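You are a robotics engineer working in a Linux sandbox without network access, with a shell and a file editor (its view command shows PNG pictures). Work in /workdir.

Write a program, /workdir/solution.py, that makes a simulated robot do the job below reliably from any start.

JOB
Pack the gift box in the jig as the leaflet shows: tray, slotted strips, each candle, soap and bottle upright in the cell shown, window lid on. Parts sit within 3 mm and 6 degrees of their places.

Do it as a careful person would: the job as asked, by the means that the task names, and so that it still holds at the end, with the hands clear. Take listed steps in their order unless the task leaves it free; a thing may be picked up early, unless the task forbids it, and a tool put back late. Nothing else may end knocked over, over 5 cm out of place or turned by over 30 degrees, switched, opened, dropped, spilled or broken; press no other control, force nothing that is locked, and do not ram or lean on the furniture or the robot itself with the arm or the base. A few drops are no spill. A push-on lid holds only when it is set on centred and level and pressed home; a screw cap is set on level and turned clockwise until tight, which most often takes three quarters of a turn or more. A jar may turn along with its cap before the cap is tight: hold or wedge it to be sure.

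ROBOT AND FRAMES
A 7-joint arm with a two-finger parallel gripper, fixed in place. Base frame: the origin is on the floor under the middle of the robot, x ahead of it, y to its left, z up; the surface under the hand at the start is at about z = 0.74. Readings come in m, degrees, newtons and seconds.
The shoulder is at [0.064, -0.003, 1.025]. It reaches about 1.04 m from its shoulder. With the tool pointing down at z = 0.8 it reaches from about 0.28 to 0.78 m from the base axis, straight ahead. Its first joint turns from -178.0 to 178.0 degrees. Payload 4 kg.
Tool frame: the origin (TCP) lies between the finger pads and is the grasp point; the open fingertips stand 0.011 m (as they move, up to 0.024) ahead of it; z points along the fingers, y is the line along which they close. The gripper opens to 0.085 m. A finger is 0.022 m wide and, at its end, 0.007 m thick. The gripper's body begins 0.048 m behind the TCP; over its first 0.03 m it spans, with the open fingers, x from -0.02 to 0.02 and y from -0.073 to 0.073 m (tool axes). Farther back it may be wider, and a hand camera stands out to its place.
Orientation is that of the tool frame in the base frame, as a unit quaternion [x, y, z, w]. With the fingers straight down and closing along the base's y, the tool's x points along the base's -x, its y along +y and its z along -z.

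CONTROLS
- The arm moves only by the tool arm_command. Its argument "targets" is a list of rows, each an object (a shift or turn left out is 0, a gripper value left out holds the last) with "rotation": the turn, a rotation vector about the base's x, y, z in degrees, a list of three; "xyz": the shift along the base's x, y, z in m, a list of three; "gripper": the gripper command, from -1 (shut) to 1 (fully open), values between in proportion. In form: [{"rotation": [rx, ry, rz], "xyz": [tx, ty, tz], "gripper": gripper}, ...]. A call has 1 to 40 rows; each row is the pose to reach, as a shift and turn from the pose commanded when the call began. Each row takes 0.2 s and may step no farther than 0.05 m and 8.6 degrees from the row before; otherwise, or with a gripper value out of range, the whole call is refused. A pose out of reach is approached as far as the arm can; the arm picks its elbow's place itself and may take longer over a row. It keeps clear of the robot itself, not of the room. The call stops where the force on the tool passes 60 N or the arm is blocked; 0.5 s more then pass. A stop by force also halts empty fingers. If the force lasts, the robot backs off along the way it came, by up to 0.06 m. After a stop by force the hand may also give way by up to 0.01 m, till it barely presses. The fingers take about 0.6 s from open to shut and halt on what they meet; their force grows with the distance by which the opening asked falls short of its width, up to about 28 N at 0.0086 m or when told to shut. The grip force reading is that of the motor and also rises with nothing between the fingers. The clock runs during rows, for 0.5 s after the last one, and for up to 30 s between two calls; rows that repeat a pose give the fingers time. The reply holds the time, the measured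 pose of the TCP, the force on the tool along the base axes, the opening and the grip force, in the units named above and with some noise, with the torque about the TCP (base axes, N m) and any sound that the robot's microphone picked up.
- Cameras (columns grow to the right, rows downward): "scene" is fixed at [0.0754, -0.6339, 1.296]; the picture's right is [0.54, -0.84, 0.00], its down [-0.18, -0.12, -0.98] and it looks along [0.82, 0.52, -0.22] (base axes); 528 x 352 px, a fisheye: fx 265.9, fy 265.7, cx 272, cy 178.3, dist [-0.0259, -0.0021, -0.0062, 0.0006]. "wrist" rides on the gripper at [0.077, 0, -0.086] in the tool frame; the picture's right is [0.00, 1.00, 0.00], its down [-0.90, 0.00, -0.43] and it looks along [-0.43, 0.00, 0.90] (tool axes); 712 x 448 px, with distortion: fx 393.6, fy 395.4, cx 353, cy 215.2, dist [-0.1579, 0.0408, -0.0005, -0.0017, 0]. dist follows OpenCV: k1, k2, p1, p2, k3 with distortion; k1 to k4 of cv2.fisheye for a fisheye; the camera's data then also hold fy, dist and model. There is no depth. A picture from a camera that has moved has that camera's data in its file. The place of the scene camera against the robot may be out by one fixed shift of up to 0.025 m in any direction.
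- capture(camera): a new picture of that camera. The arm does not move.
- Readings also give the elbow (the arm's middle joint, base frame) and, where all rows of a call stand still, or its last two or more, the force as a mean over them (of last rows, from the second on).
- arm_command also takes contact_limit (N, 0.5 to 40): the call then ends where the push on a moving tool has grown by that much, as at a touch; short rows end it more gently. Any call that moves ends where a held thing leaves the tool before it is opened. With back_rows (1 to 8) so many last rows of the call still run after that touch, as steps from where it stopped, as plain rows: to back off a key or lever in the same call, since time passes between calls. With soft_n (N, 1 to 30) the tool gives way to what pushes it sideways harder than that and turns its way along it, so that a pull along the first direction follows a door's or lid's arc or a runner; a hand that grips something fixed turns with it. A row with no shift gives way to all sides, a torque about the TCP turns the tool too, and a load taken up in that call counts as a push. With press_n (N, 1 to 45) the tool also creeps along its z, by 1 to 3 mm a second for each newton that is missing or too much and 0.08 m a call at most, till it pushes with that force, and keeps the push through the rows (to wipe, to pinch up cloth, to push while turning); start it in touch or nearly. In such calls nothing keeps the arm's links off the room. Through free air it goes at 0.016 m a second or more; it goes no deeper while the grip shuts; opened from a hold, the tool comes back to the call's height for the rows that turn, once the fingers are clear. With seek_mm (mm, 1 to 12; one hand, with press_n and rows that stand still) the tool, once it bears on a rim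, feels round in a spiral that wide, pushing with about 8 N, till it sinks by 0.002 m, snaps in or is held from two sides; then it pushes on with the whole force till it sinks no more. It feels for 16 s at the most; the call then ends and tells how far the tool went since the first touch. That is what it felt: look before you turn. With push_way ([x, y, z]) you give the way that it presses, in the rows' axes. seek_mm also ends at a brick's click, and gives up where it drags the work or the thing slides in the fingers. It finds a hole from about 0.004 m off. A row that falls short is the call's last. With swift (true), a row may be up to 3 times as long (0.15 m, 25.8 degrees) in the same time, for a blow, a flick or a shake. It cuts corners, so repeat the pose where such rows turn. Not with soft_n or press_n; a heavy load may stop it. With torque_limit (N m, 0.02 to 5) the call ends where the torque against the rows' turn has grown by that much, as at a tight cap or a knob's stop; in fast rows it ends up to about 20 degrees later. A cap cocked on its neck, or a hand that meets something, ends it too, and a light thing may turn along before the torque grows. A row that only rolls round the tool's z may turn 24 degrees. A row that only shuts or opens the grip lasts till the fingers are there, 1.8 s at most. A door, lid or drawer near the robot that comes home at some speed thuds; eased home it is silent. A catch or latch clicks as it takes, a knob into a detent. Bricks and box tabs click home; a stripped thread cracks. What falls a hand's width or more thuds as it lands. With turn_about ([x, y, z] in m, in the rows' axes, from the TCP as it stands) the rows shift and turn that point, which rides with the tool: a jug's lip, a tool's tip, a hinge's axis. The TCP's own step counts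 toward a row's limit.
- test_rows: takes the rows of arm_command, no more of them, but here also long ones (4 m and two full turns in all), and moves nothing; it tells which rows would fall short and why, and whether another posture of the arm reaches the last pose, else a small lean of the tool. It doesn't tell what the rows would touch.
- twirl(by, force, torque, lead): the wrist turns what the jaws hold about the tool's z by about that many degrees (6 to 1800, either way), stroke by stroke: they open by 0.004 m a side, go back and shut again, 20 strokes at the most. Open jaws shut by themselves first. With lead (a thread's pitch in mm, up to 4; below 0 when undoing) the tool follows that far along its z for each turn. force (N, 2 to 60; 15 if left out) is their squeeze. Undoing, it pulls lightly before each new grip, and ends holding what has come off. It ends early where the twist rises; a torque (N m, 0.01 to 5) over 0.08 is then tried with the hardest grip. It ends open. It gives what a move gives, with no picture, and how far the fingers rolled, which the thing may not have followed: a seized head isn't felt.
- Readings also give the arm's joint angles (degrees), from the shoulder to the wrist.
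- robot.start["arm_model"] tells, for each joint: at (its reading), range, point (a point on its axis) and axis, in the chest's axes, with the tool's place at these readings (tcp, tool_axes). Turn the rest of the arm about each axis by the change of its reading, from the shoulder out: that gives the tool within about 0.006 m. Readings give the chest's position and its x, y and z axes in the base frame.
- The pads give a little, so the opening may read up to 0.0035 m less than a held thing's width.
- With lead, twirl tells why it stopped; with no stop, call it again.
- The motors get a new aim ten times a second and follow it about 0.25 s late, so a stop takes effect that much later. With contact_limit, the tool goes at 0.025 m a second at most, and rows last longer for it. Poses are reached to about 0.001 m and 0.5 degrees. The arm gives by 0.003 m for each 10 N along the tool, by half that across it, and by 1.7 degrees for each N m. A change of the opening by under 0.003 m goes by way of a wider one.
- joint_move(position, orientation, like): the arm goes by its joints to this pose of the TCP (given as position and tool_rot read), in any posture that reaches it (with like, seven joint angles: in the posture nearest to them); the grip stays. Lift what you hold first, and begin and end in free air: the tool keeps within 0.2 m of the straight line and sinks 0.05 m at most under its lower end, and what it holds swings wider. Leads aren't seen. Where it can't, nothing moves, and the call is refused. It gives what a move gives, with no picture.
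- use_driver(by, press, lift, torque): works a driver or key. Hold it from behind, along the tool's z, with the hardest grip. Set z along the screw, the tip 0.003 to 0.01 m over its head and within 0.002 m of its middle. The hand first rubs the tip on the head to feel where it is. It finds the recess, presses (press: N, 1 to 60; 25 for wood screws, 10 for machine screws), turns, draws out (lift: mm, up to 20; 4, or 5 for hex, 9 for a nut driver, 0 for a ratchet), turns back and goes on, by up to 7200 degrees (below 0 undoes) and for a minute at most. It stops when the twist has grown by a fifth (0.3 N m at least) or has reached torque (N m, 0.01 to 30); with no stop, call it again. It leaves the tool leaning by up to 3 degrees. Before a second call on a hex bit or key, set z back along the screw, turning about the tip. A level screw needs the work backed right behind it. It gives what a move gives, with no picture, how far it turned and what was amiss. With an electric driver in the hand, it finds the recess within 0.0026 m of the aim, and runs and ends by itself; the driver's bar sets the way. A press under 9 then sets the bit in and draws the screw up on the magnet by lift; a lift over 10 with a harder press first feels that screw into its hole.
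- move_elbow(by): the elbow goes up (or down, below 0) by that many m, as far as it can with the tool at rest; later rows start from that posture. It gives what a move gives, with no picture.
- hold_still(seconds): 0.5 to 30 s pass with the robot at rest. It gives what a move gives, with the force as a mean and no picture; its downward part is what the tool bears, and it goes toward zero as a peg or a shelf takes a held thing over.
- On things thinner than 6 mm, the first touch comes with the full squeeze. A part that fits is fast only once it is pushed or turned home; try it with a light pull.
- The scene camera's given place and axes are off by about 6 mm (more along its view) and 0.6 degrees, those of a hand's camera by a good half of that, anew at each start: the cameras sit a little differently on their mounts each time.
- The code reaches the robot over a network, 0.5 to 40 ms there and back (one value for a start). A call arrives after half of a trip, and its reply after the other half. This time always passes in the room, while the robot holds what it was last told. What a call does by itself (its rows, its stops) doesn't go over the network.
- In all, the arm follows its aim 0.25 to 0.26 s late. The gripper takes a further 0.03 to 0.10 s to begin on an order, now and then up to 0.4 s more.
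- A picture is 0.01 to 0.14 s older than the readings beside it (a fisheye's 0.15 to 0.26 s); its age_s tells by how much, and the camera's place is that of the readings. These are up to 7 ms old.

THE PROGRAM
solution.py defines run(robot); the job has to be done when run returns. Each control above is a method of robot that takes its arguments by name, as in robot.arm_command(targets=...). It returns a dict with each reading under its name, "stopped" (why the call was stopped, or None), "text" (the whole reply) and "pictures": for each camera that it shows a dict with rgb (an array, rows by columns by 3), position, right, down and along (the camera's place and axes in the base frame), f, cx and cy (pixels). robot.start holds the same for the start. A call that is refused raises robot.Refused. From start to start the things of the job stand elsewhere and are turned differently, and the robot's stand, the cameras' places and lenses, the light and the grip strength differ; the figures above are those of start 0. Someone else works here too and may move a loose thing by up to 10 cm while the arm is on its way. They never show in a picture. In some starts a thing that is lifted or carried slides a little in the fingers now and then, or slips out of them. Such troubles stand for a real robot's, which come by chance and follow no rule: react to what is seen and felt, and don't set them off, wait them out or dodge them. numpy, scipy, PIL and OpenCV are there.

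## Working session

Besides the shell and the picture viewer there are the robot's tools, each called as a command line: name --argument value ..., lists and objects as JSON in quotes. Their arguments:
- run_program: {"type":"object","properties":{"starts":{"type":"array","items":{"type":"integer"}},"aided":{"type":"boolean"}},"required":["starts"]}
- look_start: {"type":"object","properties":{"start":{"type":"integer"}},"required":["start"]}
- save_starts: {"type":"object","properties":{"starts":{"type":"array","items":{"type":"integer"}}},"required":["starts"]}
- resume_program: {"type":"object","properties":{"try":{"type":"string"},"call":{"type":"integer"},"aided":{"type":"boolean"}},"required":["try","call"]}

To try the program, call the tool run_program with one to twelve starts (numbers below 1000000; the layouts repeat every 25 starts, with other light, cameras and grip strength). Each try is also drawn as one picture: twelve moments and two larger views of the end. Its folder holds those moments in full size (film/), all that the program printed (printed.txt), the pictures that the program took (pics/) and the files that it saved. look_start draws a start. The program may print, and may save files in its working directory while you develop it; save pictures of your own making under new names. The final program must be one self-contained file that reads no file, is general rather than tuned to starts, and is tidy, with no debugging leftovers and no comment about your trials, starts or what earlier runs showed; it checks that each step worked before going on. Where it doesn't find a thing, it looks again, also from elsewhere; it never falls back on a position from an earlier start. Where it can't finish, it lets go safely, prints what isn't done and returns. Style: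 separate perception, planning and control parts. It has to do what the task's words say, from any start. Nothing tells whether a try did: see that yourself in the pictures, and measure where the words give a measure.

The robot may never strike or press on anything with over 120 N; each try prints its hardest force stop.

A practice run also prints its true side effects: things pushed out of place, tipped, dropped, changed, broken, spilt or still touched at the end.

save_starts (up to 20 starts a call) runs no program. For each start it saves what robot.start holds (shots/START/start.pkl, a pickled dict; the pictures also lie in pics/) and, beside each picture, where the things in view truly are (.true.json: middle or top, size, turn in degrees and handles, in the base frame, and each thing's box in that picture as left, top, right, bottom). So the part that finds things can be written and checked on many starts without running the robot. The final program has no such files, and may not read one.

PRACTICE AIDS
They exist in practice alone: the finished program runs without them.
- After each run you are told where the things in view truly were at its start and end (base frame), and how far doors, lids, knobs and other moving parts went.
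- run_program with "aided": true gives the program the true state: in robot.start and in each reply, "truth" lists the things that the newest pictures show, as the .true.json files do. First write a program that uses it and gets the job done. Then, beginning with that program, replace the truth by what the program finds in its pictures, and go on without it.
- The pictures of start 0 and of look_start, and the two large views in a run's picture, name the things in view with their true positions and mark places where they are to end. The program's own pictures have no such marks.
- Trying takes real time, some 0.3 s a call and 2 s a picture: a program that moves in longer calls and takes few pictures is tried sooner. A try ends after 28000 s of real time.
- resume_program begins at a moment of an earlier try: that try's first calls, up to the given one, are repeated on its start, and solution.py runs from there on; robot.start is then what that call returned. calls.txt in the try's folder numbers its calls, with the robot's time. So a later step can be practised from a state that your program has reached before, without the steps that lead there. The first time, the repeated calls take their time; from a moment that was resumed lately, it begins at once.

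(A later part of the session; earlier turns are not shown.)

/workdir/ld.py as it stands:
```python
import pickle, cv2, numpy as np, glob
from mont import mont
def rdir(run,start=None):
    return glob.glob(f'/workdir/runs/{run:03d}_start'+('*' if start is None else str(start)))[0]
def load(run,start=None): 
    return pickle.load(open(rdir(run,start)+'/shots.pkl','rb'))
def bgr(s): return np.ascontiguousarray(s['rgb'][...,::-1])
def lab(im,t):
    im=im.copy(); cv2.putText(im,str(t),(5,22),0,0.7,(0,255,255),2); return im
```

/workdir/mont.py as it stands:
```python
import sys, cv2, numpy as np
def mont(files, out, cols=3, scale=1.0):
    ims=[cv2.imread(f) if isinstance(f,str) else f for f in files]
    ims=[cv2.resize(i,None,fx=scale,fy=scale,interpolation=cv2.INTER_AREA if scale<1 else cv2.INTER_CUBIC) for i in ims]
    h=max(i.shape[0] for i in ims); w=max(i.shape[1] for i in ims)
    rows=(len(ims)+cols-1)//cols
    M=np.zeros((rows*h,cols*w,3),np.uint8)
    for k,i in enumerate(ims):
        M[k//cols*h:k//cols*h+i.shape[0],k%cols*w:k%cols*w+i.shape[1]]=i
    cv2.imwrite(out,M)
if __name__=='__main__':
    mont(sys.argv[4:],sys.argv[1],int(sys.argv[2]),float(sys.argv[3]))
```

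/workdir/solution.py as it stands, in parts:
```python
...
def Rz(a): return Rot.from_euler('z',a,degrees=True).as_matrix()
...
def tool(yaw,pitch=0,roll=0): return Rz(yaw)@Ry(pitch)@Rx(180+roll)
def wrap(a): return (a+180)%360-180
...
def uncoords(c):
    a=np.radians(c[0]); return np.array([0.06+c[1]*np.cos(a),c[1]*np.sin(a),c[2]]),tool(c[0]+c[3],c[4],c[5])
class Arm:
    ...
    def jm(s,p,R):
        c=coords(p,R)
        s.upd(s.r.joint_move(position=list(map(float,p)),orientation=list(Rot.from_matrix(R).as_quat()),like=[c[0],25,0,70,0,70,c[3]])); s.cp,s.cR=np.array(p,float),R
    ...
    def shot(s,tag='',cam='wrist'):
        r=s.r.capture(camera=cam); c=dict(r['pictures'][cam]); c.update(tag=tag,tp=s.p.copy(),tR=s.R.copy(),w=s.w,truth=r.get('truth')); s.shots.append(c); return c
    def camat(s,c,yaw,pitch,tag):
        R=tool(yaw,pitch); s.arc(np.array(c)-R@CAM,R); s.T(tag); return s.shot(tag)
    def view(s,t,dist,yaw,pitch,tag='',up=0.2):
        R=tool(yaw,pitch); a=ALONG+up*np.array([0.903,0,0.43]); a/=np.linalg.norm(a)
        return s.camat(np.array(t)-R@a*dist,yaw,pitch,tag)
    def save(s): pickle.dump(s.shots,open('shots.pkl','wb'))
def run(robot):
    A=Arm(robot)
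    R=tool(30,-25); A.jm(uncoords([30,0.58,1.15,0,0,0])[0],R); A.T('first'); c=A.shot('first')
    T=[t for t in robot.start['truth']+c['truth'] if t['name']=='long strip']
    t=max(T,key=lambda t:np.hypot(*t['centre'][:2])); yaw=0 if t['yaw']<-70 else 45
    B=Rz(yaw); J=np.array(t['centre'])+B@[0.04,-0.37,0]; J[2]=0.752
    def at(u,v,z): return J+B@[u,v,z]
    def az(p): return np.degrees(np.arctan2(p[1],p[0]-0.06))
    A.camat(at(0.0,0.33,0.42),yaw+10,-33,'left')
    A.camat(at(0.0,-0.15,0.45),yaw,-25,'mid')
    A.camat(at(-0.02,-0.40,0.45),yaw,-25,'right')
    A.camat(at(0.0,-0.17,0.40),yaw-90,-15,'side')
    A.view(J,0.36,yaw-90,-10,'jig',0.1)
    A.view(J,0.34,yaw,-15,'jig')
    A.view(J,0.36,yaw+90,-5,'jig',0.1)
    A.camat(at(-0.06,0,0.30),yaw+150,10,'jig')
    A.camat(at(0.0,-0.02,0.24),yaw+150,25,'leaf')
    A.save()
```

View /workdir/v/a.png

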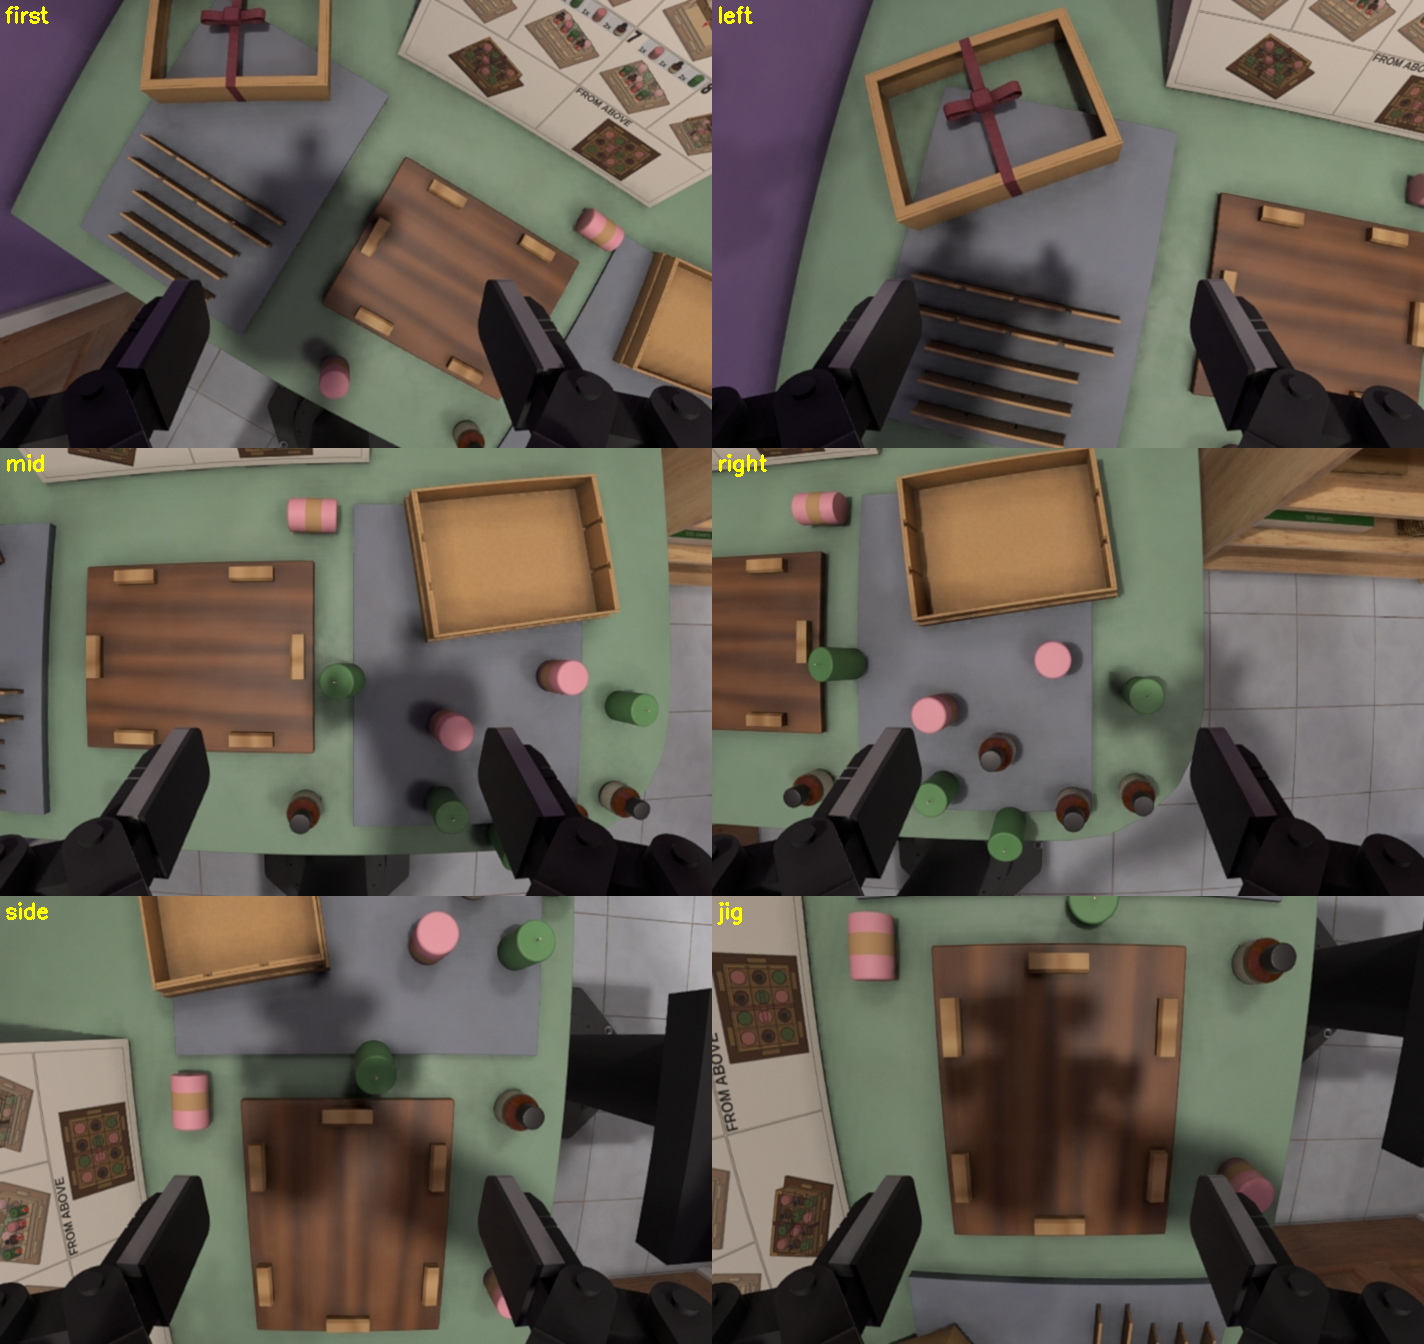

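View /workdir/v/b.png

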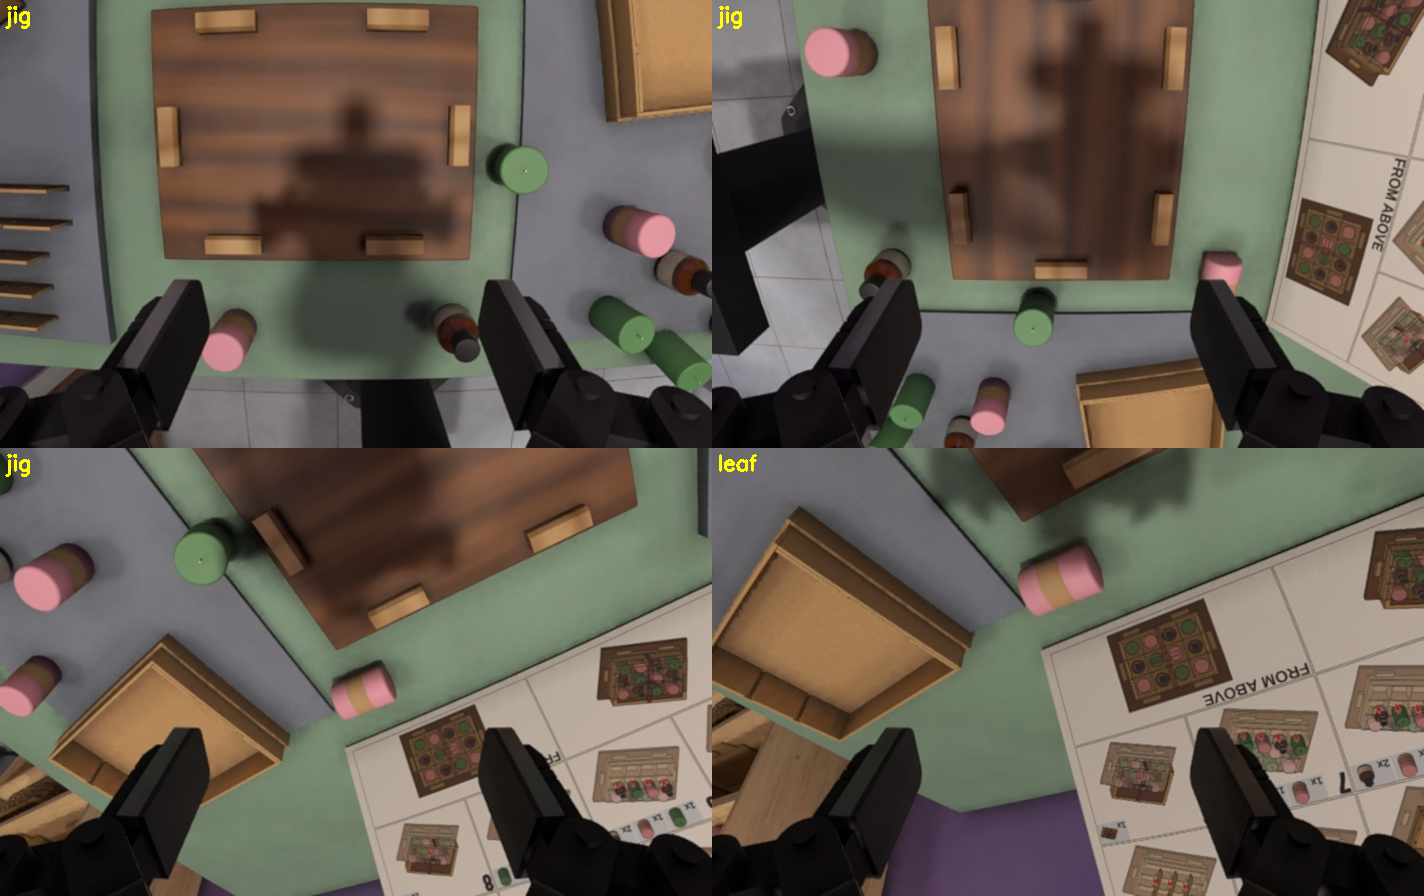

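```bash
cd /workdir && python3 - <<'E'
s=open('solution.py').read()
s=s[:s.index('def run(robot):')]
s=s.replace("s.T(tag); return s.shot(tag)","return s.shot(tag)").replace("c.update(tag=tag,","c.update(tag=tag,q=s.q.copy(),")
s+='''def run(robot):
    A=Arm(robot)
    R=tool(30,-25); A.jm(uncoords([30,0.58,1.15,0,0,0])[0],R); c=A.shot('first')
    al=robot.start['truth']+c['truth']
    T=[t for t in al if t['name']=='long strip']
    t=max(T,key=lambda t:np.hypot(*t['centre'][:2])); yaw=0 if abs(wrap(2*(t['yaw']+90)))<45 else 45
    B=Rz(yaw); J=np.array(t['centre'])+B@[0.04,-0.35,0]; J[2]=0.752
    def at(u,v,z): return J+B@[u,v,z]
    try:
        A.camat(at(0.05,0.33,0.42),yaw+15,-33,'lid')
        A.camat(at(-0.10,0.34,0.34),yaw+15,-15,'strips')
        A.view(J,0.38,yaw+90,-5,'jig',0.2)
        A.camat(at(0.0,-0.02,0.26),yaw+150,25,'leaf')
        A.view(J,0.36,yaw,-15,'jig')
        A.view(J,0.38,yaw-90,-10,'jig',0.2)
        A.camat(at(0.10,-0.10,0.45),yaw-20,-18,'goods')
        A.camat(at(0.06,-0.38,0.45),yaw-20,-22,'goods')
        A.camat(at(-0.15,-0.38,0.45),yaw-20,-14,'goods')
        A.camat(at(-0.13,-0.05,0.45),yaw,-14,'goods')
    finally: A.save()
'''
open('solution.py','w').write(s)
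E
cp solution.py exp/survey2.py
```

```text
(no output)
```

run_program --starts '[1,2,4,6,7,8,9,10,11,12,13,14]' --aided true

```text
start 1: the program ran to its end; ended at 34 s after 22 calls; force stops 0; side effects: none; picture: runs/009_start1/film.png
truly, at the start (base frame, m): kraft tray middle [0.678, -0.136, 0.766], turned -90.0 degrees; long strip middle [0.5, 0.484, 0.762], turned -88.0 degrees; long strip middle [0.533, 0.485, 0.762], turned -88.0 degrees; short strip middle [0.401, 0.481, 0.762], turned -88.0 degrees; short strip middle [0.434, 0.482, 0.762], turned -88.0 degrees; short strip middle [0.467, 0.483, 0.762], turned -88.0 degrees; green candle middle [0.429, 0.179, 0.766], turned 19.0 degrees; oil bottle middle [0.555, -0.155, 0.776], turned 165.0 degrees; pink soap middle [0.545, -0.224, 0.773], turned -89.0 degrees; green candle middle [0.484, -0.162, 0.772], turned 107.0 degrees; oil bottle middle [0.421, -0.319, 0.77], turned -131.0 degrees; pink soap middle [0.425, 0.098, 0.767], turned 98.0 degrees; green candle middle [0.373, -0.169, 0.769], turned -96.0 degrees; oil bottle middle [0.615, -0.293, 0.773], turned -20.0 degrees; pink soap middle [0.347, 0.138, 0.767], turned -63.0 degrees; green candle middle [0.494, -0.33, 0.766], turned 88.0 degrees
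truly, at the end (base frame, m): kraft tray middle [0.678, -0.136, 0.766], turned -90.0 degrees; long strip middle [0.5, 0.484, 0.762], turned -88.0 degrees; long strip middle [0.533, 0.485, 0.762], turned -88.0 degrees; short strip middle [0.401, 0.481, 0.762], turned -88.0 degrees; short strip middle [0.434, 0.482, 0.762], turned -88.0 degrees; short strip middle [0.467, 0.483, 0.762], turned -88.0 degrees; green candle middle [0.429, 0.179, 0.766], turned 19.0 degrees; oil bottle middle [0.555, -0.155, 0.776], turned 165.0 degrees; pink soap middle [0.545, -0.224, 0.773], turned -89.0 degrees; green candle middle [0.484, -0.162, 0.772], turned 107.0 degrees; oil bottle middle [0.421, -0.319, 0.77], turned -131.0 degrees; pink soap middle [0.425, 0.098, 0.767], turned 98.0 degrees; green candle middle [0.373, -0.169, 0.769], turned -96.0 degrees; oil bottle middle [0.615, -0.293, 0.773], turned -20.0 degrees; pink soap middle [0.347, 0.138, 0.767], turned -63.0 degrees; green candle middle [0.494, -0.33, 0.766], turned 88.0 degrees

start 2: the program ran to its end; ended at 34 s after 22 calls; force stops 0; side effects: none; picture: runs/009_start2/film.png
truly, at the start (base frame, m): kraft tray middle [0.768, -0.137, 0.766], turned -90.0 degrees; long strip middle [0.602, 0.525, 0.762], turned -93.0 degrees; long strip middle [0.635, 0.523, 0.762], turned -93.0 degrees; short strip middle [0.503, 0.529, 0.762], turned -93.0 degrees; short strip middle [0.536, 0.528, 0.762], turned -93.0 degrees; short strip middle [0.569, 0.526, 0.762], turned -93.0 degrees; green candle middle [0.566, -0.154, 0.772], turned 89.0 degrees; oil bottle middle [0.57, -0.102, 0.776], turned -90.0 degrees; pink soap middle [0.493, 0.074, 0.767], turned 123.0 degrees; green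 candle middle [0.488, -0.273, 0.772], turned -90.0 degrees; oil bottle middle [0.513, 0.168, 0.77], turned -19.0 degrees; pink soap middle [0.749, -0.324, 0.767], turned 64.0 degrees; green candle middle [0.533, -0.334, 0.766], turned 85.0 degrees; oil bottle middle [0.608, -0.327, 0.77], turned -155.0 degrees; pink soap middle [0.504, 0.013, 0.771], turned -56.0 degrees; green candle middle [0.502, -0.166, 0.772], turned -117.0 degrees
truly, at the end (base frame, m): kraft tray middle [0.768, -0.137, 0.766], turned -90.0 degrees; long strip middle [0.602, 0.525, 0.762], turned -93.0 degrees; long strip middle [0.635, 0.523, 0.762], turned -93.0 degrees; short strip middle [0.503, 0.529, 0.762], turned -93.0 degrees; short strip middle [0.536, 0.528, 0.762], turned -93.0 degrees; short strip middle [0.569, 0.526, 0.762], turned -93.0 degrees; green candle middle [0.566, -0.154, 0.772], turned 89.0 degrees; oil bottle middle [0.57, -0.102, 0.776], turned -90.0 degrees; pink soap middle [0.493, 0.074, 0.767], turned 123.0 degrees; green candle middle [0.488, -0.273, 0.772], turned -90.0 degrees; oil bottle middle [0.513, 0.168, 0.77], turned -19.0 degrees; pink soap middle [0.749, -0.324, 0.767], turned 64.0 degrees; green candle middle [0.533, -0.334, 0.766], turned 85.0 degrees; oil bottle middle [0.608, -0.327, 0.77], turned -155.0 degrees; pink soap middle [0.504, 0.013, 0.771], turned -56.0 degrees; green candle middle [0.502, -0.166, 0.772], turned -117.0 degrees

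start 4: the program ran to its end; ended at 36 s after 22 calls; force stops 0; side effects: none; picture: runs/009_start4/film.png
truly, at the start (base frame, m): kraft tray middle [0.708, 0.371, 0.766], turned -132.0 degrees; long strip middle [0.078, 0.639, 0.762], turned -41.0 degrees; long strip middle [0.1, 0.664, 0.762], turned -41.0 degrees; short strip middle [0.013, 0.565, 0.762], turned -41.0 degrees; short strip middle [0.035, 0.59, 0.762], turned -41.0 degrees; short strip middle [0.056, 0.615, 0.762], turned -41.0 degrees; green candle middle [0.349, 0.233, 0.769], turned 177.0 degrees; oil bottle middle [0.299, 0.288, 0.77], turned -165.0 degrees; pink soap middle [0.646, 0.016, 0.767], turned -123.0 degrees; green candle middle [0.395, 0.163, 0.772], turned -20.0 degrees; oil bottle middle [0.2, 0.289, 0.77], turned 113.0 degrees; pink soap middle [0.572, 0.492, 0.767], turned -159.0 degrees; green candle middle [0.431, 0.091, 0.77], turned -132.0 degrees; oil bottle middle [0.703, 0.148, 0.773], turned -149.0 degrees; pink soap middle [0.21, 0.392, 0.767], turned 179.0 degrees; green candle middle [0.603, -0.028, 0.766], turned -126.0 degrees
truly, at the end (base frame, m): kraft tray middle [0.708, 0.371, 0.766], turned -132.0 degrees; long strip middle [0.078, 0.639, 0.762], turned -41.0 degrees; long strip middle [0.1, 0.664, 0.762], turned -41.0 degrees; short strip middle [0.013, 0.565, 0.762], turned -41.0 degrees; short strip middle [0.035, 0.59, 0.762], turned -41.0 degrees; short strip middle [0.056, 0.615, 0.762], turned -41.0 degrees; green candle middle [0.349, 0.233, 0.769], turned 177.0 degrees; oil bottle middle [0.299, 0.288, 0.77], turned -165.0 degrees; pink soap middle [0.646, 0.016, 0.767], turned -123.0 degrees; green candle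 middle [0.395, 0.163, 0.772], turned -20.0 degrees; oil bottle middle [0.2, 0.289, 0.77], turned 113.0 degrees; pink soap middle [0.572, 0.492, 0.767], turned -159.0 degrees; green candle middle [0.431, 0.091, 0.77], turned -132.0 degrees; oil bottle middle [0.703, 0.148, 0.773], turned -149.0 degrees; pink soap middle [0.21, 0.392, 0.767], turned 179.0 degrees; green candle middle [0.603, -0.028, 0.766], turned -126.0 degrees

start 6: the program ran to its end; ended at 36 s after 22 calls; force stops 0; side effects: none; picture: runs/009_start6/film.png
truly, at the start (base frame, m): kraft tray middle [0.605, 0.269, 0.766], turned -45.0 degrees; long strip middle [0.046, 0.593, 0.762], turned -44.0 degrees; long strip middle [0.069, 0.617, 0.762], turned -44.0 degrees; short strip middle [-0.022, 0.522, 0.762], turned -44.0 degrees; short strip middle [0.001, 0.546, 0.762], turned -44.0 degrees; short strip middle [0.023, 0.569, 0.762], turned -44.0 degrees; green candle middle [0.653, 0.015, 0.766], turned -80.0 degrees; oil bottle middle [0.28, 0.197, 0.77], turned -135.0 degrees; pink soap middle [0.38, 0.136, 0.773], turned -53.0 degrees; green candle middle [0.496, -0.019, 0.772], turned -127.0 degrees; oil bottle middle [0.183, 0.316, 0.77], turned -127.0 degrees; pink soap middle [0.466, 0.346, 0.771], turned 131.0 degrees; green candle middle [0.537, 0.074, 0.772], turned -139.0 degrees; oil bottle middle [0.593, -0.046, 0.77], turned 90.0 degrees; pink soap middle [0.472, 0.508, 0.767], turned 171.0 degrees; green candle middle [0.414, 0.058, 0.772], turned -3.0 degrees
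truly, at the end (base frame, m): kraft tray middle [0.605, 0.269, 0.766], turned -45.0 degrees; long strip middle [0.046, 0.593, 0.762], turned -44.0 degrees; long strip middle [0.069, 0.617, 0.762], turned -44.0 degrees; short strip middle [-0.022, 0.522, 0.762], turned -44.0 degrees; short strip middle [0.001, 0.546, 0.762], turned -44.0 degrees; short strip middle [0.023, 0.569, 0.762], turned -44.0 degrees; green candle middle [0.653, 0.015, 0.766], turned -80.0 degrees; oil bottle middle [0.28, 0.197, 0.77], turned -135.0 degrees; pink soap middle [0.38, 0.136, 0.773], turned -53.0 degrees; green candle middle [0.496, -0.019, 0.772], turned -127.0 degrees; oil bottle middle [0.183, 0.316, 0.77], turned -127.0 degrees; pink soap middle [0.466, 0.346, 0.771], turned 131.0 degrees; green candle middle [0.537, 0.074, 0.772], turned -139.0 degrees; oil bottle middle [0.593, -0.046, 0.77], turned 90.0 degrees; pink soap middle [0.472, 0.508, 0.767], turned 171.0 degrees; green candle middle [0.414, 0.058, 0.772], turned -3.0 degrees

start 7: the program ran to its end; ended at 34 s after 22 calls; force stops 0; side effects: none; picture: runs/009_start7/film.png
truly, at the start (base frame, m): kraft tray middle [0.668, -0.087, 0.766], turned -90.0 degrees; long strip middle [0.502, 0.558, 0.762], turned -90.0 degrees; long strip middle [0.535, 0.558, 0.762], turned -90.0 degrees; short strip middle [0.403, 0.558, 0.762], turned -90.0 degrees; short strip middle [0.436, 0.558, 0.762], turned -90.0 degrees; short strip middle [0.469, 0.558, 0.762], turned -90.0 degrees; green candle middle [0.54, -0.051, 0.772], turned -19.0 degrees; oil bottle middle [0.425, -0.056, 0.776], turned -2.0 degrees; pink soap middle [0.404, 0.015, 0.773], turned 80.0 degrees; green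 candle middle [0.632, -0.24, 0.769], turned 95.0 degrees; oil bottle middle [0.47, 0.018, 0.776], turned -90.0 degrees; pink soap middle [0.531, 0.034, 0.773], turned -140.0 degrees; green candle middle [0.412, 0.097, 0.766], turned -22.0 degrees; oil bottle middle [0.464, -0.298, 0.77], turned -173.0 degrees; pink soap middle [0.416, 0.276, 0.767], turned 147.0 degrees; green candle middle [0.529, -0.183, 0.772], turned 109.0 degrees
truly, at the end (base frame, m): kraft tray middle [0.668, -0.087, 0.766], turned -90.0 degrees; long strip middle [0.502, 0.558, 0.762], turned -90.0 degrees; long strip middle [0.535, 0.558, 0.762], turned -90.0 degrees; short strip middle [0.403, 0.558, 0.762], turned -90.0 degrees; short strip middle [0.436, 0.558, 0.762], turned -90.0 degrees; short strip middle [0.469, 0.558, 0.762], turned -90.0 degrees; green candle middle [0.54, -0.051, 0.772], turned -19.0 degrees; oil bottle middle [0.425, -0.056, 0.776], turned -2.0 degrees; pink soap middle [0.404, 0.015, 0.773], turned 80.0 degrees; green candle middle [0.632, -0.24, 0.769], turned 95.0 degrees; oil bottle middle [0.47, 0.018, 0.776], turned -90.0 degrees; pink soap middle [0.531, 0.034, 0.773], turned -140.0 degrees; green candle middle [0.412, 0.097, 0.766], turned -22.0 degrees; oil bottle middle [0.464, -0.298, 0.77], turned -173.0 degrees; pink soap middle [0.416, 0.276, 0.767], turned 147.0 degrees; green candle middle [0.529, -0.183, 0.772], turned 109.0 degrees

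start 8: the program ran to its end; ended at 37 s after 22 calls; force stops 0; side effects: none; picture: runs/009_start8/film.png
truly, at the start (base frame, m): kraft tray middle [0.598, 0.348, 0.766], turned -44.0 degrees; long strip middle [0.034, 0.68, 0.762], turned -42.0 degrees; long strip middle [0.056, 0.704, 0.762], turned -42.0 degrees; short strip middle [-0.033, 0.607, 0.762], turned -42.0 degrees; short strip middle [-0.011, 0.631, 0.762], turned -42.0 degrees; short strip middle [0.011, 0.655, 0.762], turned -42.0 degrees; green candle middle [0.307, 0.203, 0.769], turned -176.0 degrees; oil bottle middle [0.362, 0.281, 0.776], turned 145.0 degrees; pink soap middle [0.379, 0.172, 0.773], turned -145.0 degrees; green candle middle [0.518, 0.235, 0.772], turned -117.0 degrees; oil bottle middle [0.162, 0.436, 0.77], turned 15.0 degrees; pink soap middle [0.493, 0.552, 0.767], turned -167.0 degrees; green candle middle [0.597, 0.049, 0.766], turned -35.0 degrees; oil bottle middle [0.685, 0.16, 0.77], turned -145.0 degrees; pink soap middle [0.428, 0.322, 0.773], turned -44.0 degrees; green candle middle [0.624, 0.125, 0.766], turned 125.0 degrees
truly, at the end (base frame, m): kraft tray middle [0.598, 0.348, 0.766], turned -44.0 degrees; long strip middle [0.034, 0.68, 0.762], turned -42.0 degrees; long strip middle [0.056, 0.704, 0.762], turned -42.0 degrees; short strip middle [-0.033, 0.607, 0.762], turned -42.0 degrees; short strip middle [-0.011, 0.631, 0.762], turned -42.0 degrees; short strip middle [0.011, 0.655, 0.762], turned -42.0 degrees; green candle middle [0.307, 0.203, 0.769], turned -176.0 degrees; oil bottle middle [0.362, 0.281, 0.776], turned 145.0 degrees; pink soap middle [0.379, 0.172, 0.773], turned -145.0 degrees; green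 candle middle [0.518, 0.235, 0.772], turned -117.0 degrees; oil bottle middle [0.162, 0.436, 0.77], turned 15.0 degrees; pink soap middle [0.493, 0.552, 0.767], turned -167.0 degrees; green candle middle [0.597, 0.049, 0.766], turned -35.0 degrees; oil bottle middle [0.685, 0.16, 0.77], turned -145.0 degrees; pink soap middle [0.428, 0.322, 0.773], turned -44.0 degrees; green candle middle [0.624, 0.125, 0.766], turned 125.0 degrees

start 9: the program ran to its end; ended at 35 s after 22 calls; force stops 0; side effects: none; picture: runs/009_start9/film.png
truly, at the start (base frame, m): kraft tray middle [0.64, 0.305, 0.766], turned -45.0 degrees; long strip middle [0.065, 0.639, 0.762], turned -47.0 degrees; long strip middle [0.089, 0.661, 0.762], turned -47.0 degrees; short strip middle [-0.007, 0.571, 0.762], turned -47.0 degrees; short strip middle [0.017, 0.593, 0.762], turned -47.0 degrees; short strip middle [0.041, 0.616, 0.762], turned -47.0 degrees; green candle middle [0.219, 0.328, 0.766], turned -129.0 degrees; oil bottle middle [0.518, 0.221, 0.776], turned 60.0 degrees; pink soap middle [0.317, 0.192, 0.77], turned -113.0 degrees; green candle middle [0.787, 0.167, 0.766], turned -156.0 degrees; oil bottle middle [0.468, 0.049, 0.774], turned 55.0 degrees; pink soap middle [0.583, -0.008, 0.767], turned 132.0 degrees; green candle middle [0.506, 0.132, 0.772], turned 31.0 degrees; oil bottle middle [0.652, 0.032, 0.77], turned 163.0 degrees; pink soap middle [0.424, 0.257, 0.773], turned 96.0 degrees; green candle middle [0.575, 0.148, 0.772], turned 60.0 degrees
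truly, at the end (base frame, m): kraft tray middle [0.64, 0.305, 0.766], turned -45.0 degrees; long strip middle [0.065, 0.639, 0.762], turned -47.0 degrees; long strip middle [0.089, 0.661, 0.762], turned -47.0 degrees; short strip middle [-0.007, 0.571, 0.762], turned -47.0 degrees; short strip middle [0.017, 0.593, 0.762], turned -47.0 degrees; short strip middle [0.041, 0.616, 0.762], turned -47.0 degrees; green candle middle [0.219, 0.328, 0.766], turned -129.0 degrees; oil bottle middle [0.518, 0.221, 0.776], turned 60.0 degrees; pink soap middle [0.317, 0.192, 0.77], turned -113.0 degrees; green candle middle [0.787, 0.167, 0.766], turned -156.0 degrees; oil bottle middle [0.468, 0.049, 0.774], turned 55.0 degrees; pink soap middle [0.583, -0.008, 0.767], turned 132.0 degrees; green candle middle [0.506, 0.132, 0.772], turned 31.0 degrees; oil bottle middle [0.652, 0.032, 0.77], turned 163.0 degrees; pink soap middle [0.424, 0.257, 0.773], turned 96.0 degrees; green candle middle [0.575, 0.148, 0.772], turned 60.0 degrees

start 10: the program ran to its end; ended at 36 s after 22 calls; force stops 0; side effects: none; picture: runs/009_start10/film.png
truly, at the start (base frame, m): kraft tray middle [0.669, 0.281, 0.766], turned -45.0 degrees; long strip middle [0.128, 0.611, 0.762], turned -41.0 degrees; long strip middle [0.149, 0.635, 0.762], turned -41.0 degrees; short strip middle [0.062, 0.536, 0.762], turned -41.0 degrees; short strip middle [0.084, 0.561, 0.762], turned -41.0 degrees; short strip middle [0.106, 0.586, 0.762], turned -41.0 degrees; green candle middle [0.547, 0.123, 0.772], turned 125.0 degrees; oil bottle middle [0.273, 0.298, 0.77], turned 125.0 degrees; pink soap middle [0.76, 0.107, 0.767], turned -45.0 degrees; green candle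 middle [0.56, 0.022, 0.772], turned -45.0 degrees; oil bottle middle [0.428, 0.078, 0.77], turned 50.0 degrees; pink soap middle [0.464, 0.211, 0.773], turned 61.0 degrees; green candle middle [0.481, 0.03, 0.769], turned 52.0 degrees; oil bottle middle [0.561, 0.203, 0.776], turned -176.0 degrees; pink soap middle [0.474, 0.576, 0.767], turned 154.0 degrees; green candle middle [0.69, 0.011, 0.766], turned -48.0 degrees
truly, at the end (base frame, m): kraft tray middle [0.669, 0.281, 0.766], turned -45.0 degrees; long strip middle [0.128, 0.611, 0.762], turned -41.0 degrees; long strip middle [0.149, 0.635, 0.762], turned -41.0 degrees; short strip middle [0.062, 0.536, 0.762], turned -41.0 degrees; short strip middle [0.084, 0.561, 0.762], turned -41.0 degrees; short strip middle [0.106, 0.586, 0.762], turned -41.0 degrees; green candle middle [0.547, 0.123, 0.772], turned 125.0 degrees; oil bottle middle [0.273, 0.298, 0.77], turned 125.0 degrees; pink soap middle [0.76, 0.107, 0.767], turned -45.0 degrees; green candle middle [0.56, 0.022, 0.772], turned -45.0 degrees; oil bottle middle [0.428, 0.078, 0.77], turned 50.0 degrees; pink soap middle [0.464, 0.211, 0.773], turned 61.0 degrees; green candle middle [0.481, 0.03, 0.769], turned 52.0 degrees; oil bottle middle [0.561, 0.203, 0.776], turned -176.0 degrees; pink soap middle [0.474, 0.576, 0.767], turned 154.0 degrees; green candle middle [0.69, 0.011, 0.766], turned -48.0 degrees

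start 11: the program ran to its end; ended at 34 s after 22 calls; force stops 0; side effects: none; picture: runs/009_start11/film.png
truly, at the start (base frame, m): kraft tray middle [0.692, -0.156, 0.766], turned 77.0 degrees; long strip middle [0.502, 0.558, 0.762], turned -90.0 degrees; long strip middle [0.535, 0.558, 0.762], turned -90.0 degrees; short strip middle [0.403, 0.558, 0.762], turned -90.0 degrees; short strip middle [0.436, 0.558, 0.762], turned -90.0 degrees; short strip middle [0.469, 0.558, 0.762], turned -90.0 degrees; green candle middle [0.364, 0.006, 0.769], turned 165.0 degrees; oil bottle middle [0.537, 0.026, 0.776], turned -154.0 degrees; pink soap middle [0.532, -0.122, 0.773], turned -90.0 degrees; green candle middle [0.468, -0.06, 0.772], turned -161.0 degrees; oil bottle middle [0.387, 0.141, 0.77], turned -162.0 degrees; pink soap middle [0.694, 0.051, 0.773], turned -146.0 degrees; green candle middle [0.381, -0.13, 0.772], turned -78.0 degrees; oil bottle middle [0.391, -0.261, 0.77], turned -99.0 degrees; pink soap middle [0.42, 0.264, 0.767], turned 122.0 degrees; green candle middle [0.456, 0.002, 0.772], turned 10.0 degrees
truly, at the end (base frame, m): kraft tray middle [0.692, -0.156, 0.766], turned 77.0 degrees; long strip middle [0.502, 0.558, 0.762], turned -90.0 degrees; long strip middle [0.535, 0.558, 0.762], turned -90.0 degrees; short strip middle [0.403, 0.558, 0.762], turned -90.0 degrees; short strip middle [0.436, 0.558, 0.762], turned -90.0 degrees; short strip middle [0.469, 0.558, 0.762], turned -90.0 degrees; green candle middle [0.364, 0.006, 0.769], turned 165.0 degrees; oil bottle middle [0.537, 0.026, 0.776], turned -154.0 degrees; pink soap middle [0.532, -0.122, 0.773], turned -90.0 degrees; green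 candle middle [0.468, -0.06, 0.772], turned -161.0 degrees; oil bottle middle [0.387, 0.141, 0.77], turned -162.0 degrees; pink soap middle [0.694, 0.051, 0.773], turned -146.0 degrees; green candle middle [0.381, -0.13, 0.772], turned -78.0 degrees; oil bottle middle [0.391, -0.261, 0.77], turned -99.0 degrees; pink soap middle [0.42, 0.264, 0.767], turned 122.0 degrees; green candle middle [0.456, 0.002, 0.772], turned 10.0 degrees

start 12: the program ran to its end; ended at 38 s after 22 calls; force stops 0; side effects: none; picture: runs/009_start12/film.png
truly, at the start (base frame, m): kraft tray middle [0.666, 0.422, 0.766], turned -43.0 degrees; long strip middle [0.1, 0.744, 0.762], turned -47.0 degrees; long strip middle [0.124, 0.766, 0.762], turned -47.0 degrees; short strip middle [0.028, 0.677, 0.762], turned -47.0 degrees; short strip middle [0.052, 0.699, 0.762], turned -47.0 degrees; short strip middle [0.076, 0.722, 0.762], turned -47.0 degrees; green candle middle [0.388, 0.321, 0.772], turned 130.0 degrees; oil bottle middle [0.655, 0.14, 0.77], turned 99.0 degrees; pink soap middle [0.584, 0.312, 0.773], turned 146.0 degrees; green candle middle [0.617, 0.088, 0.766], turned 43.0 degrees; oil bottle middle [0.233, 0.459, 0.77], turned 167.0 degrees; pink soap middle [0.705, 0.194, 0.767], turned 175.0 degrees; green candle middle [0.512, 0.209, 0.772], turned -43.0 degrees; oil bottle middle [0.303, 0.405, 0.77], turned 73.0 degrees; pink soap middle [0.462, 0.377, 0.773], turned 116.0 degrees; green candle middle [0.54, 0.273, 0.772], turned 25.0 degrees
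truly, at the end (base frame, m): kraft tray middle [0.666, 0.422, 0.766], turned -43.0 degrees; long strip middle [0.1, 0.744, 0.762], turned -47.0 degrees; long strip middle [0.124, 0.766, 0.762], turned -47.0 degrees; short strip middle [0.028, 0.677, 0.762], turned -47.0 degrees; short strip middle [0.052, 0.699, 0.762], turned -47.0 degrees; short strip middle [0.076, 0.722, 0.762], turned -47.0 degrees; green candle middle [0.388, 0.321, 0.772], turned 130.0 degrees; oil bottle middle [0.655, 0.14, 0.77], turned 99.0 degrees; pink soap middle [0.584, 0.312, 0.773], turned 146.0 degrees; green candle middle [0.617, 0.088, 0.766], turned 43.0 degrees; oil bottle middle [0.233, 0.459, 0.77], turned 167.0 degrees; pink soap middle [0.705, 0.194, 0.767], turned 175.0 degrees; green candle middle [0.512, 0.209, 0.772], turned -43.0 degrees; oil bottle middle [0.303, 0.405, 0.77], turned 73.0 degrees; pink soap middle [0.462, 0.377, 0.773], turned 116.0 degrees; green candle middle [0.54, 0.273, 0.772], turned 25.0 degrees

start 13: the program ran to its end; ended at 35 s after 22 calls; force stops 0; side effects: none; picture: runs/009_start13/film.png
truly, at the start (base frame, m): kraft tray middle [0.675, 0.34, 0.766], turned -45.0 degrees; long strip middle [0.098, 0.695, 0.762], turned -45.0 degrees; long strip middle [0.122, 0.718, 0.762], turned -45.0 degrees; short strip middle [0.028, 0.625, 0.762], turned -45.0 degrees; short strip middle [0.052, 0.648, 0.762], turned -45.0 degrees; short strip middle [0.075, 0.672, 0.762], turned -45.0 degrees; green candle middle [0.263, 0.379, 0.766], turned -33.0 degrees; oil bottle middle [0.526, 0.218, 0.776], turned -38.0 degrees; pink soap middle [0.429, 0.221, 0.773], turned -153.0 degrees; green candle middle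 [0.526, 0.065, 0.77], turned 144.0 degrees; oil bottle middle [0.47, 0.11, 0.773], turned 143.0 degrees; pink soap middle [0.578, 0.26, 0.773], turned -20.0 degrees; green candle middle [0.708, 0.07, 0.766], turned -124.0 degrees; oil bottle middle [0.622, 0.023, 0.77], turned 57.0 degrees; pink soap middle [0.575, 0.146, 0.773], turned -58.0 degrees; green candle middle [0.33, 0.335, 0.766], turned 35.0 degrees
truly, at the end (base frame, m): kraft tray middle [0.675, 0.34, 0.766], turned -45.0 degrees; long strip middle [0.098, 0.695, 0.762], turned -45.0 degrees; long strip middle [0.122, 0.718, 0.762], turned -45.0 degrees; short strip middle [0.028, 0.625, 0.762], turned -45.0 degrees; short strip middle [0.052, 0.648, 0.762], turned -45.0 degrees; short strip middle [0.075, 0.672, 0.762], turned -45.0 degrees; green candle middle [0.263, 0.379, 0.766], turned -33.0 degrees; oil bottle middle [0.526, 0.218, 0.776], turned -38.0 degrees; pink soap middle [0.429, 0.221, 0.773], turned -153.0 degrees; green candle middle [0.526, 0.065, 0.77], turned 144.0 degrees; oil bottle middle [0.47, 0.11, 0.773], turned 143.0 degrees; pink soap middle [0.578, 0.26, 0.773], turned -20.0 degrees; green candle middle [0.708, 0.07, 0.766], turned -124.0 degrees; oil bottle middle [0.622, 0.023, 0.77], turned 57.0 degrees; pink soap middle [0.575, 0.146, 0.773], turned -58.0 degrees; green candle middle [0.33, 0.335, 0.766], turned 35.0 degrees

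start 14: the program ran to its end; ended at 34 s after 22 calls; force stops 0; side effects: none; picture: runs/009_start14/film.png
truly, at the start (base frame, m): kraft tray middle [0.789, -0.192, 0.766], turned 151.0 degrees; long strip middle [0.549, 0.517, 0.762], turned -93.0 degrees; long strip middle [0.582, 0.515, 0.762], turned -93.0 degrees; short strip middle [0.45, 0.523, 0.762], turned -93.0 degrees; short strip middle [0.483, 0.521, 0.762], turned -93.0 degrees; short strip middle [0.516, 0.519, 0.762], turned -93.0 degrees; green candle middle [0.458, 0.208, 0.766], turned -88.0 degrees; oil bottle middle [0.789, 0.057, 0.77], turned 137.0 degrees; pink soap middle [0.597, -0.243, 0.773], turned -171.0 degrees; green candle middle [0.431, 0.04, 0.766], turned 37.0 degrees; oil bottle middle [0.458, 0.297, 0.77], turned 95.0 degrees; pink soap middle [0.448, -0.217, 0.773], turned -106.0 degrees; green candle middle [0.591, -0.184, 0.772], turned -5.0 degrees; oil bottle middle [0.672, -0.016, 0.776], turned 111.0 degrees; pink soap middle [0.435, 0.108, 0.767], turned -161.0 degrees; green candle middle [0.512, -0.24, 0.772], turned 2.0 degrees
truly, at the end (base frame, m): kraft tray middle [0.789, -0.192, 0.766], turned 151.0 degrees; long strip middle [0.549, 0.517, 0.762], turned -93.0 degrees; long strip middle [0.582, 0.515, 0.762], turned -93.0 degrees; short strip middle [0.45, 0.523, 0.762], turned -93.0 degrees; short strip middle [0.483, 0.521, 0.762], turned -93.0 degrees; short strip middle [0.516, 0.519, 0.762], turned -93.0 degrees; green candle middle [0.458, 0.208, 0.766], turned -88.0 degrees; oil bottle middle [0.789, 0.057, 0.77], turned 137.0 degrees; pink soap middle [0.597, -0.243, 0.773], turned -171.0 degrees; green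 candle middle [0.431, 0.04, 0.766], turned 37.0 degrees; oil bottle middle [0.458, 0.297, 0.77], turned 95.0 degrees; pink soap middle [0.448, -0.217, 0.773], turned -106.0 degrees; green candle middle [0.591, -0.184, 0.772], turned -5.0 degrees; oil bottle middle [0.672, -0.016, 0.776], turned 111.0 degrees; pink soap middle [0.435, 0.108, 0.767], turned -161.0 degrees; green candle middle [0.512, -0.24, 0.772], turned 2.0 degrees
```

```bash
cd /workdir && ls runs && cmp solution.py exp/survey2.py && python3 -c "
from ld import *
ims=[]
for k in (1,4,14):
    S=load(9,k)
    ims+=[lab(bgr(S[i]),str(k)+S[i]['tag']) for i in (0,1,2,4,7,8,9,10)]
mont(ims,'v/a.png',4,0.55)
"
```

```text
002_start1
004_start0
005_start0
006_start2
007_start2
008_start0
008_start3
008_start5
009_start1
009_start10
009_start11
009_start12
009_start13
009_start14
009_start2
009_start4
009_start6
009_start7
009_start8
009_start9
```

View /workdir/v/a.png

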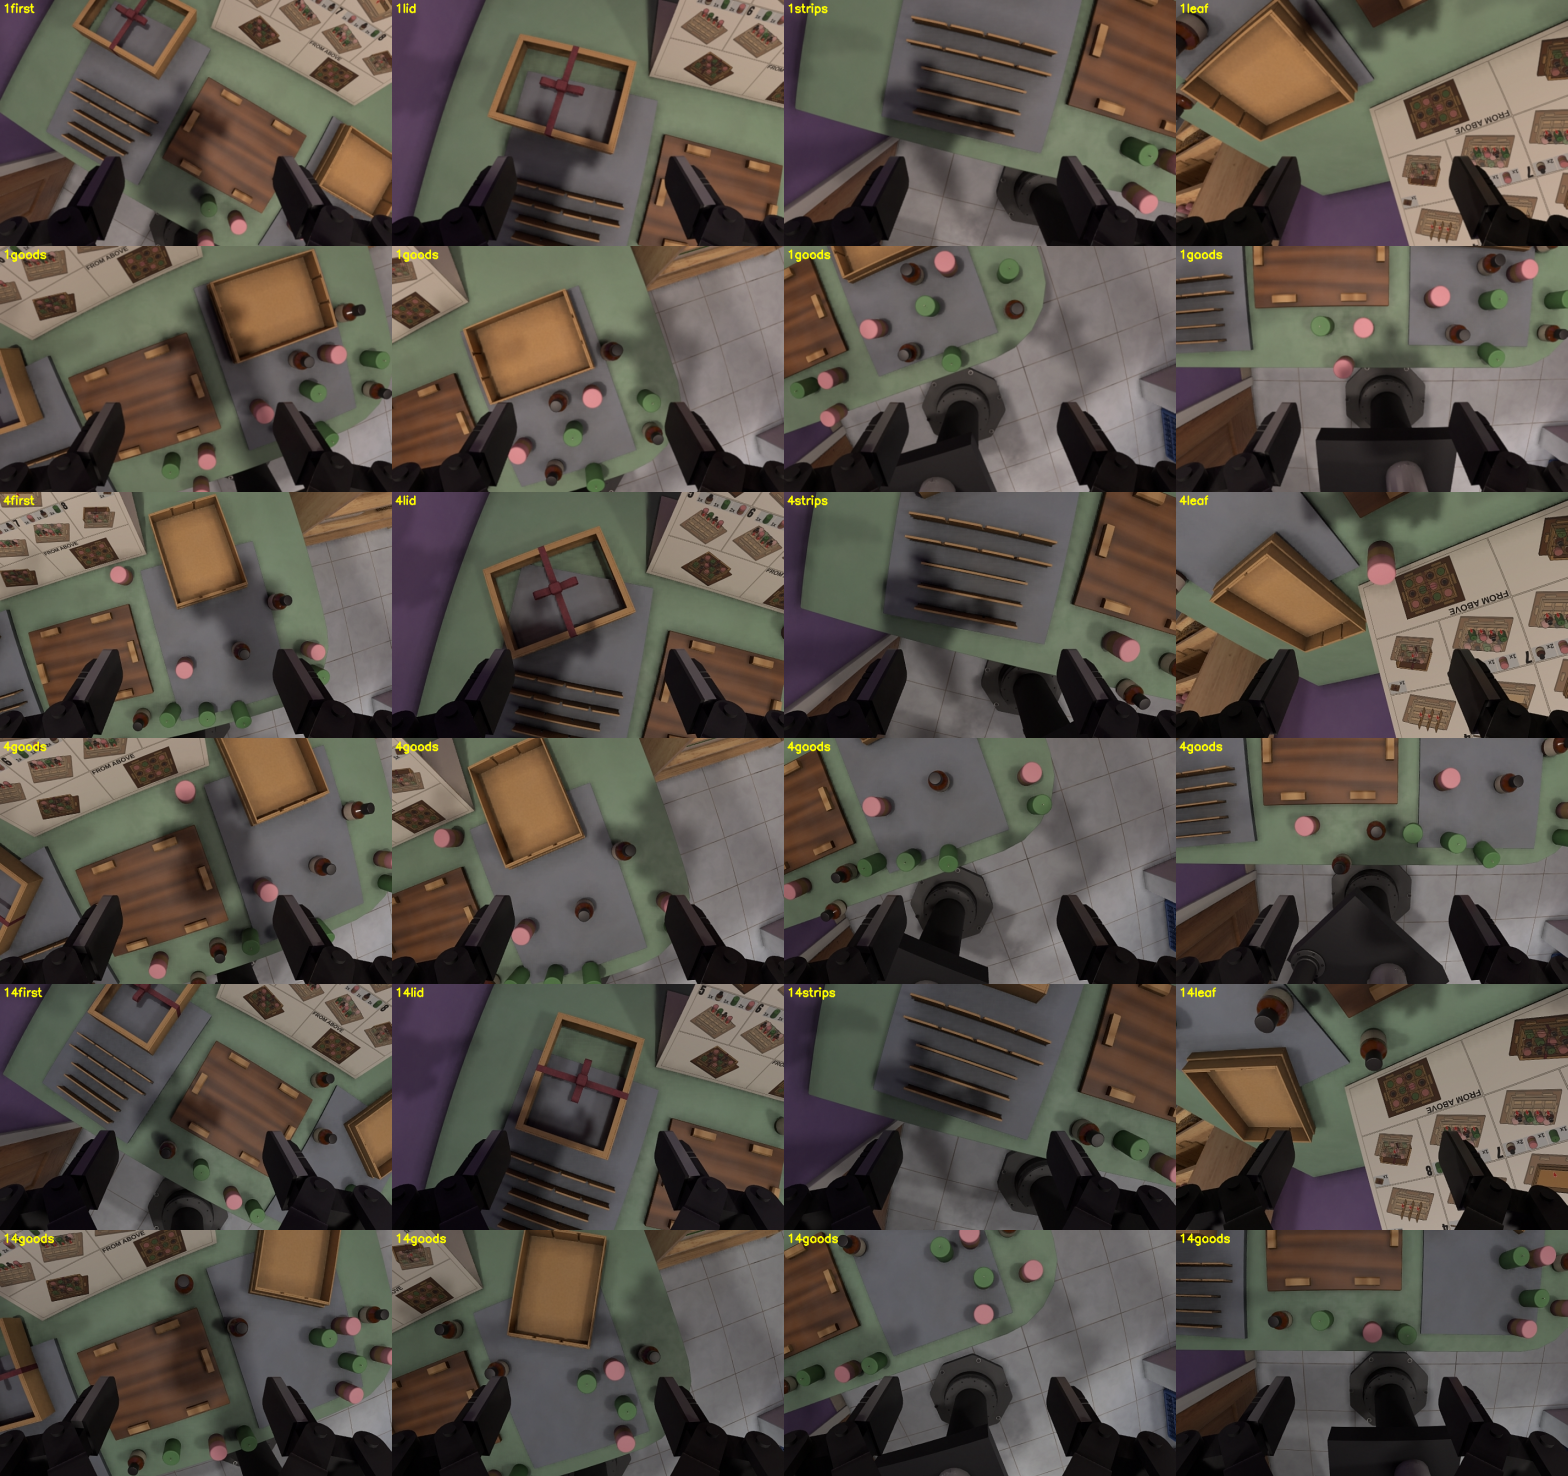

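```bash
cd /workdir && sed -i 's/at(-0.15,-0.38,0.45)/at(-0.07,-0.36,0.45)/; s/at(-0.13,-0.05,0.45)/at(-0.06,-0.08,0.45)/; s/at(0.10,-0.10,0.45)/at(0.10,-0.14,0.45)/; s/at(-0.10,0.34,0.34)/at(-0.05,0.34,0.32)/' solution.py && cp solution.py exp/survey2.py
```

```text
(no output)
```

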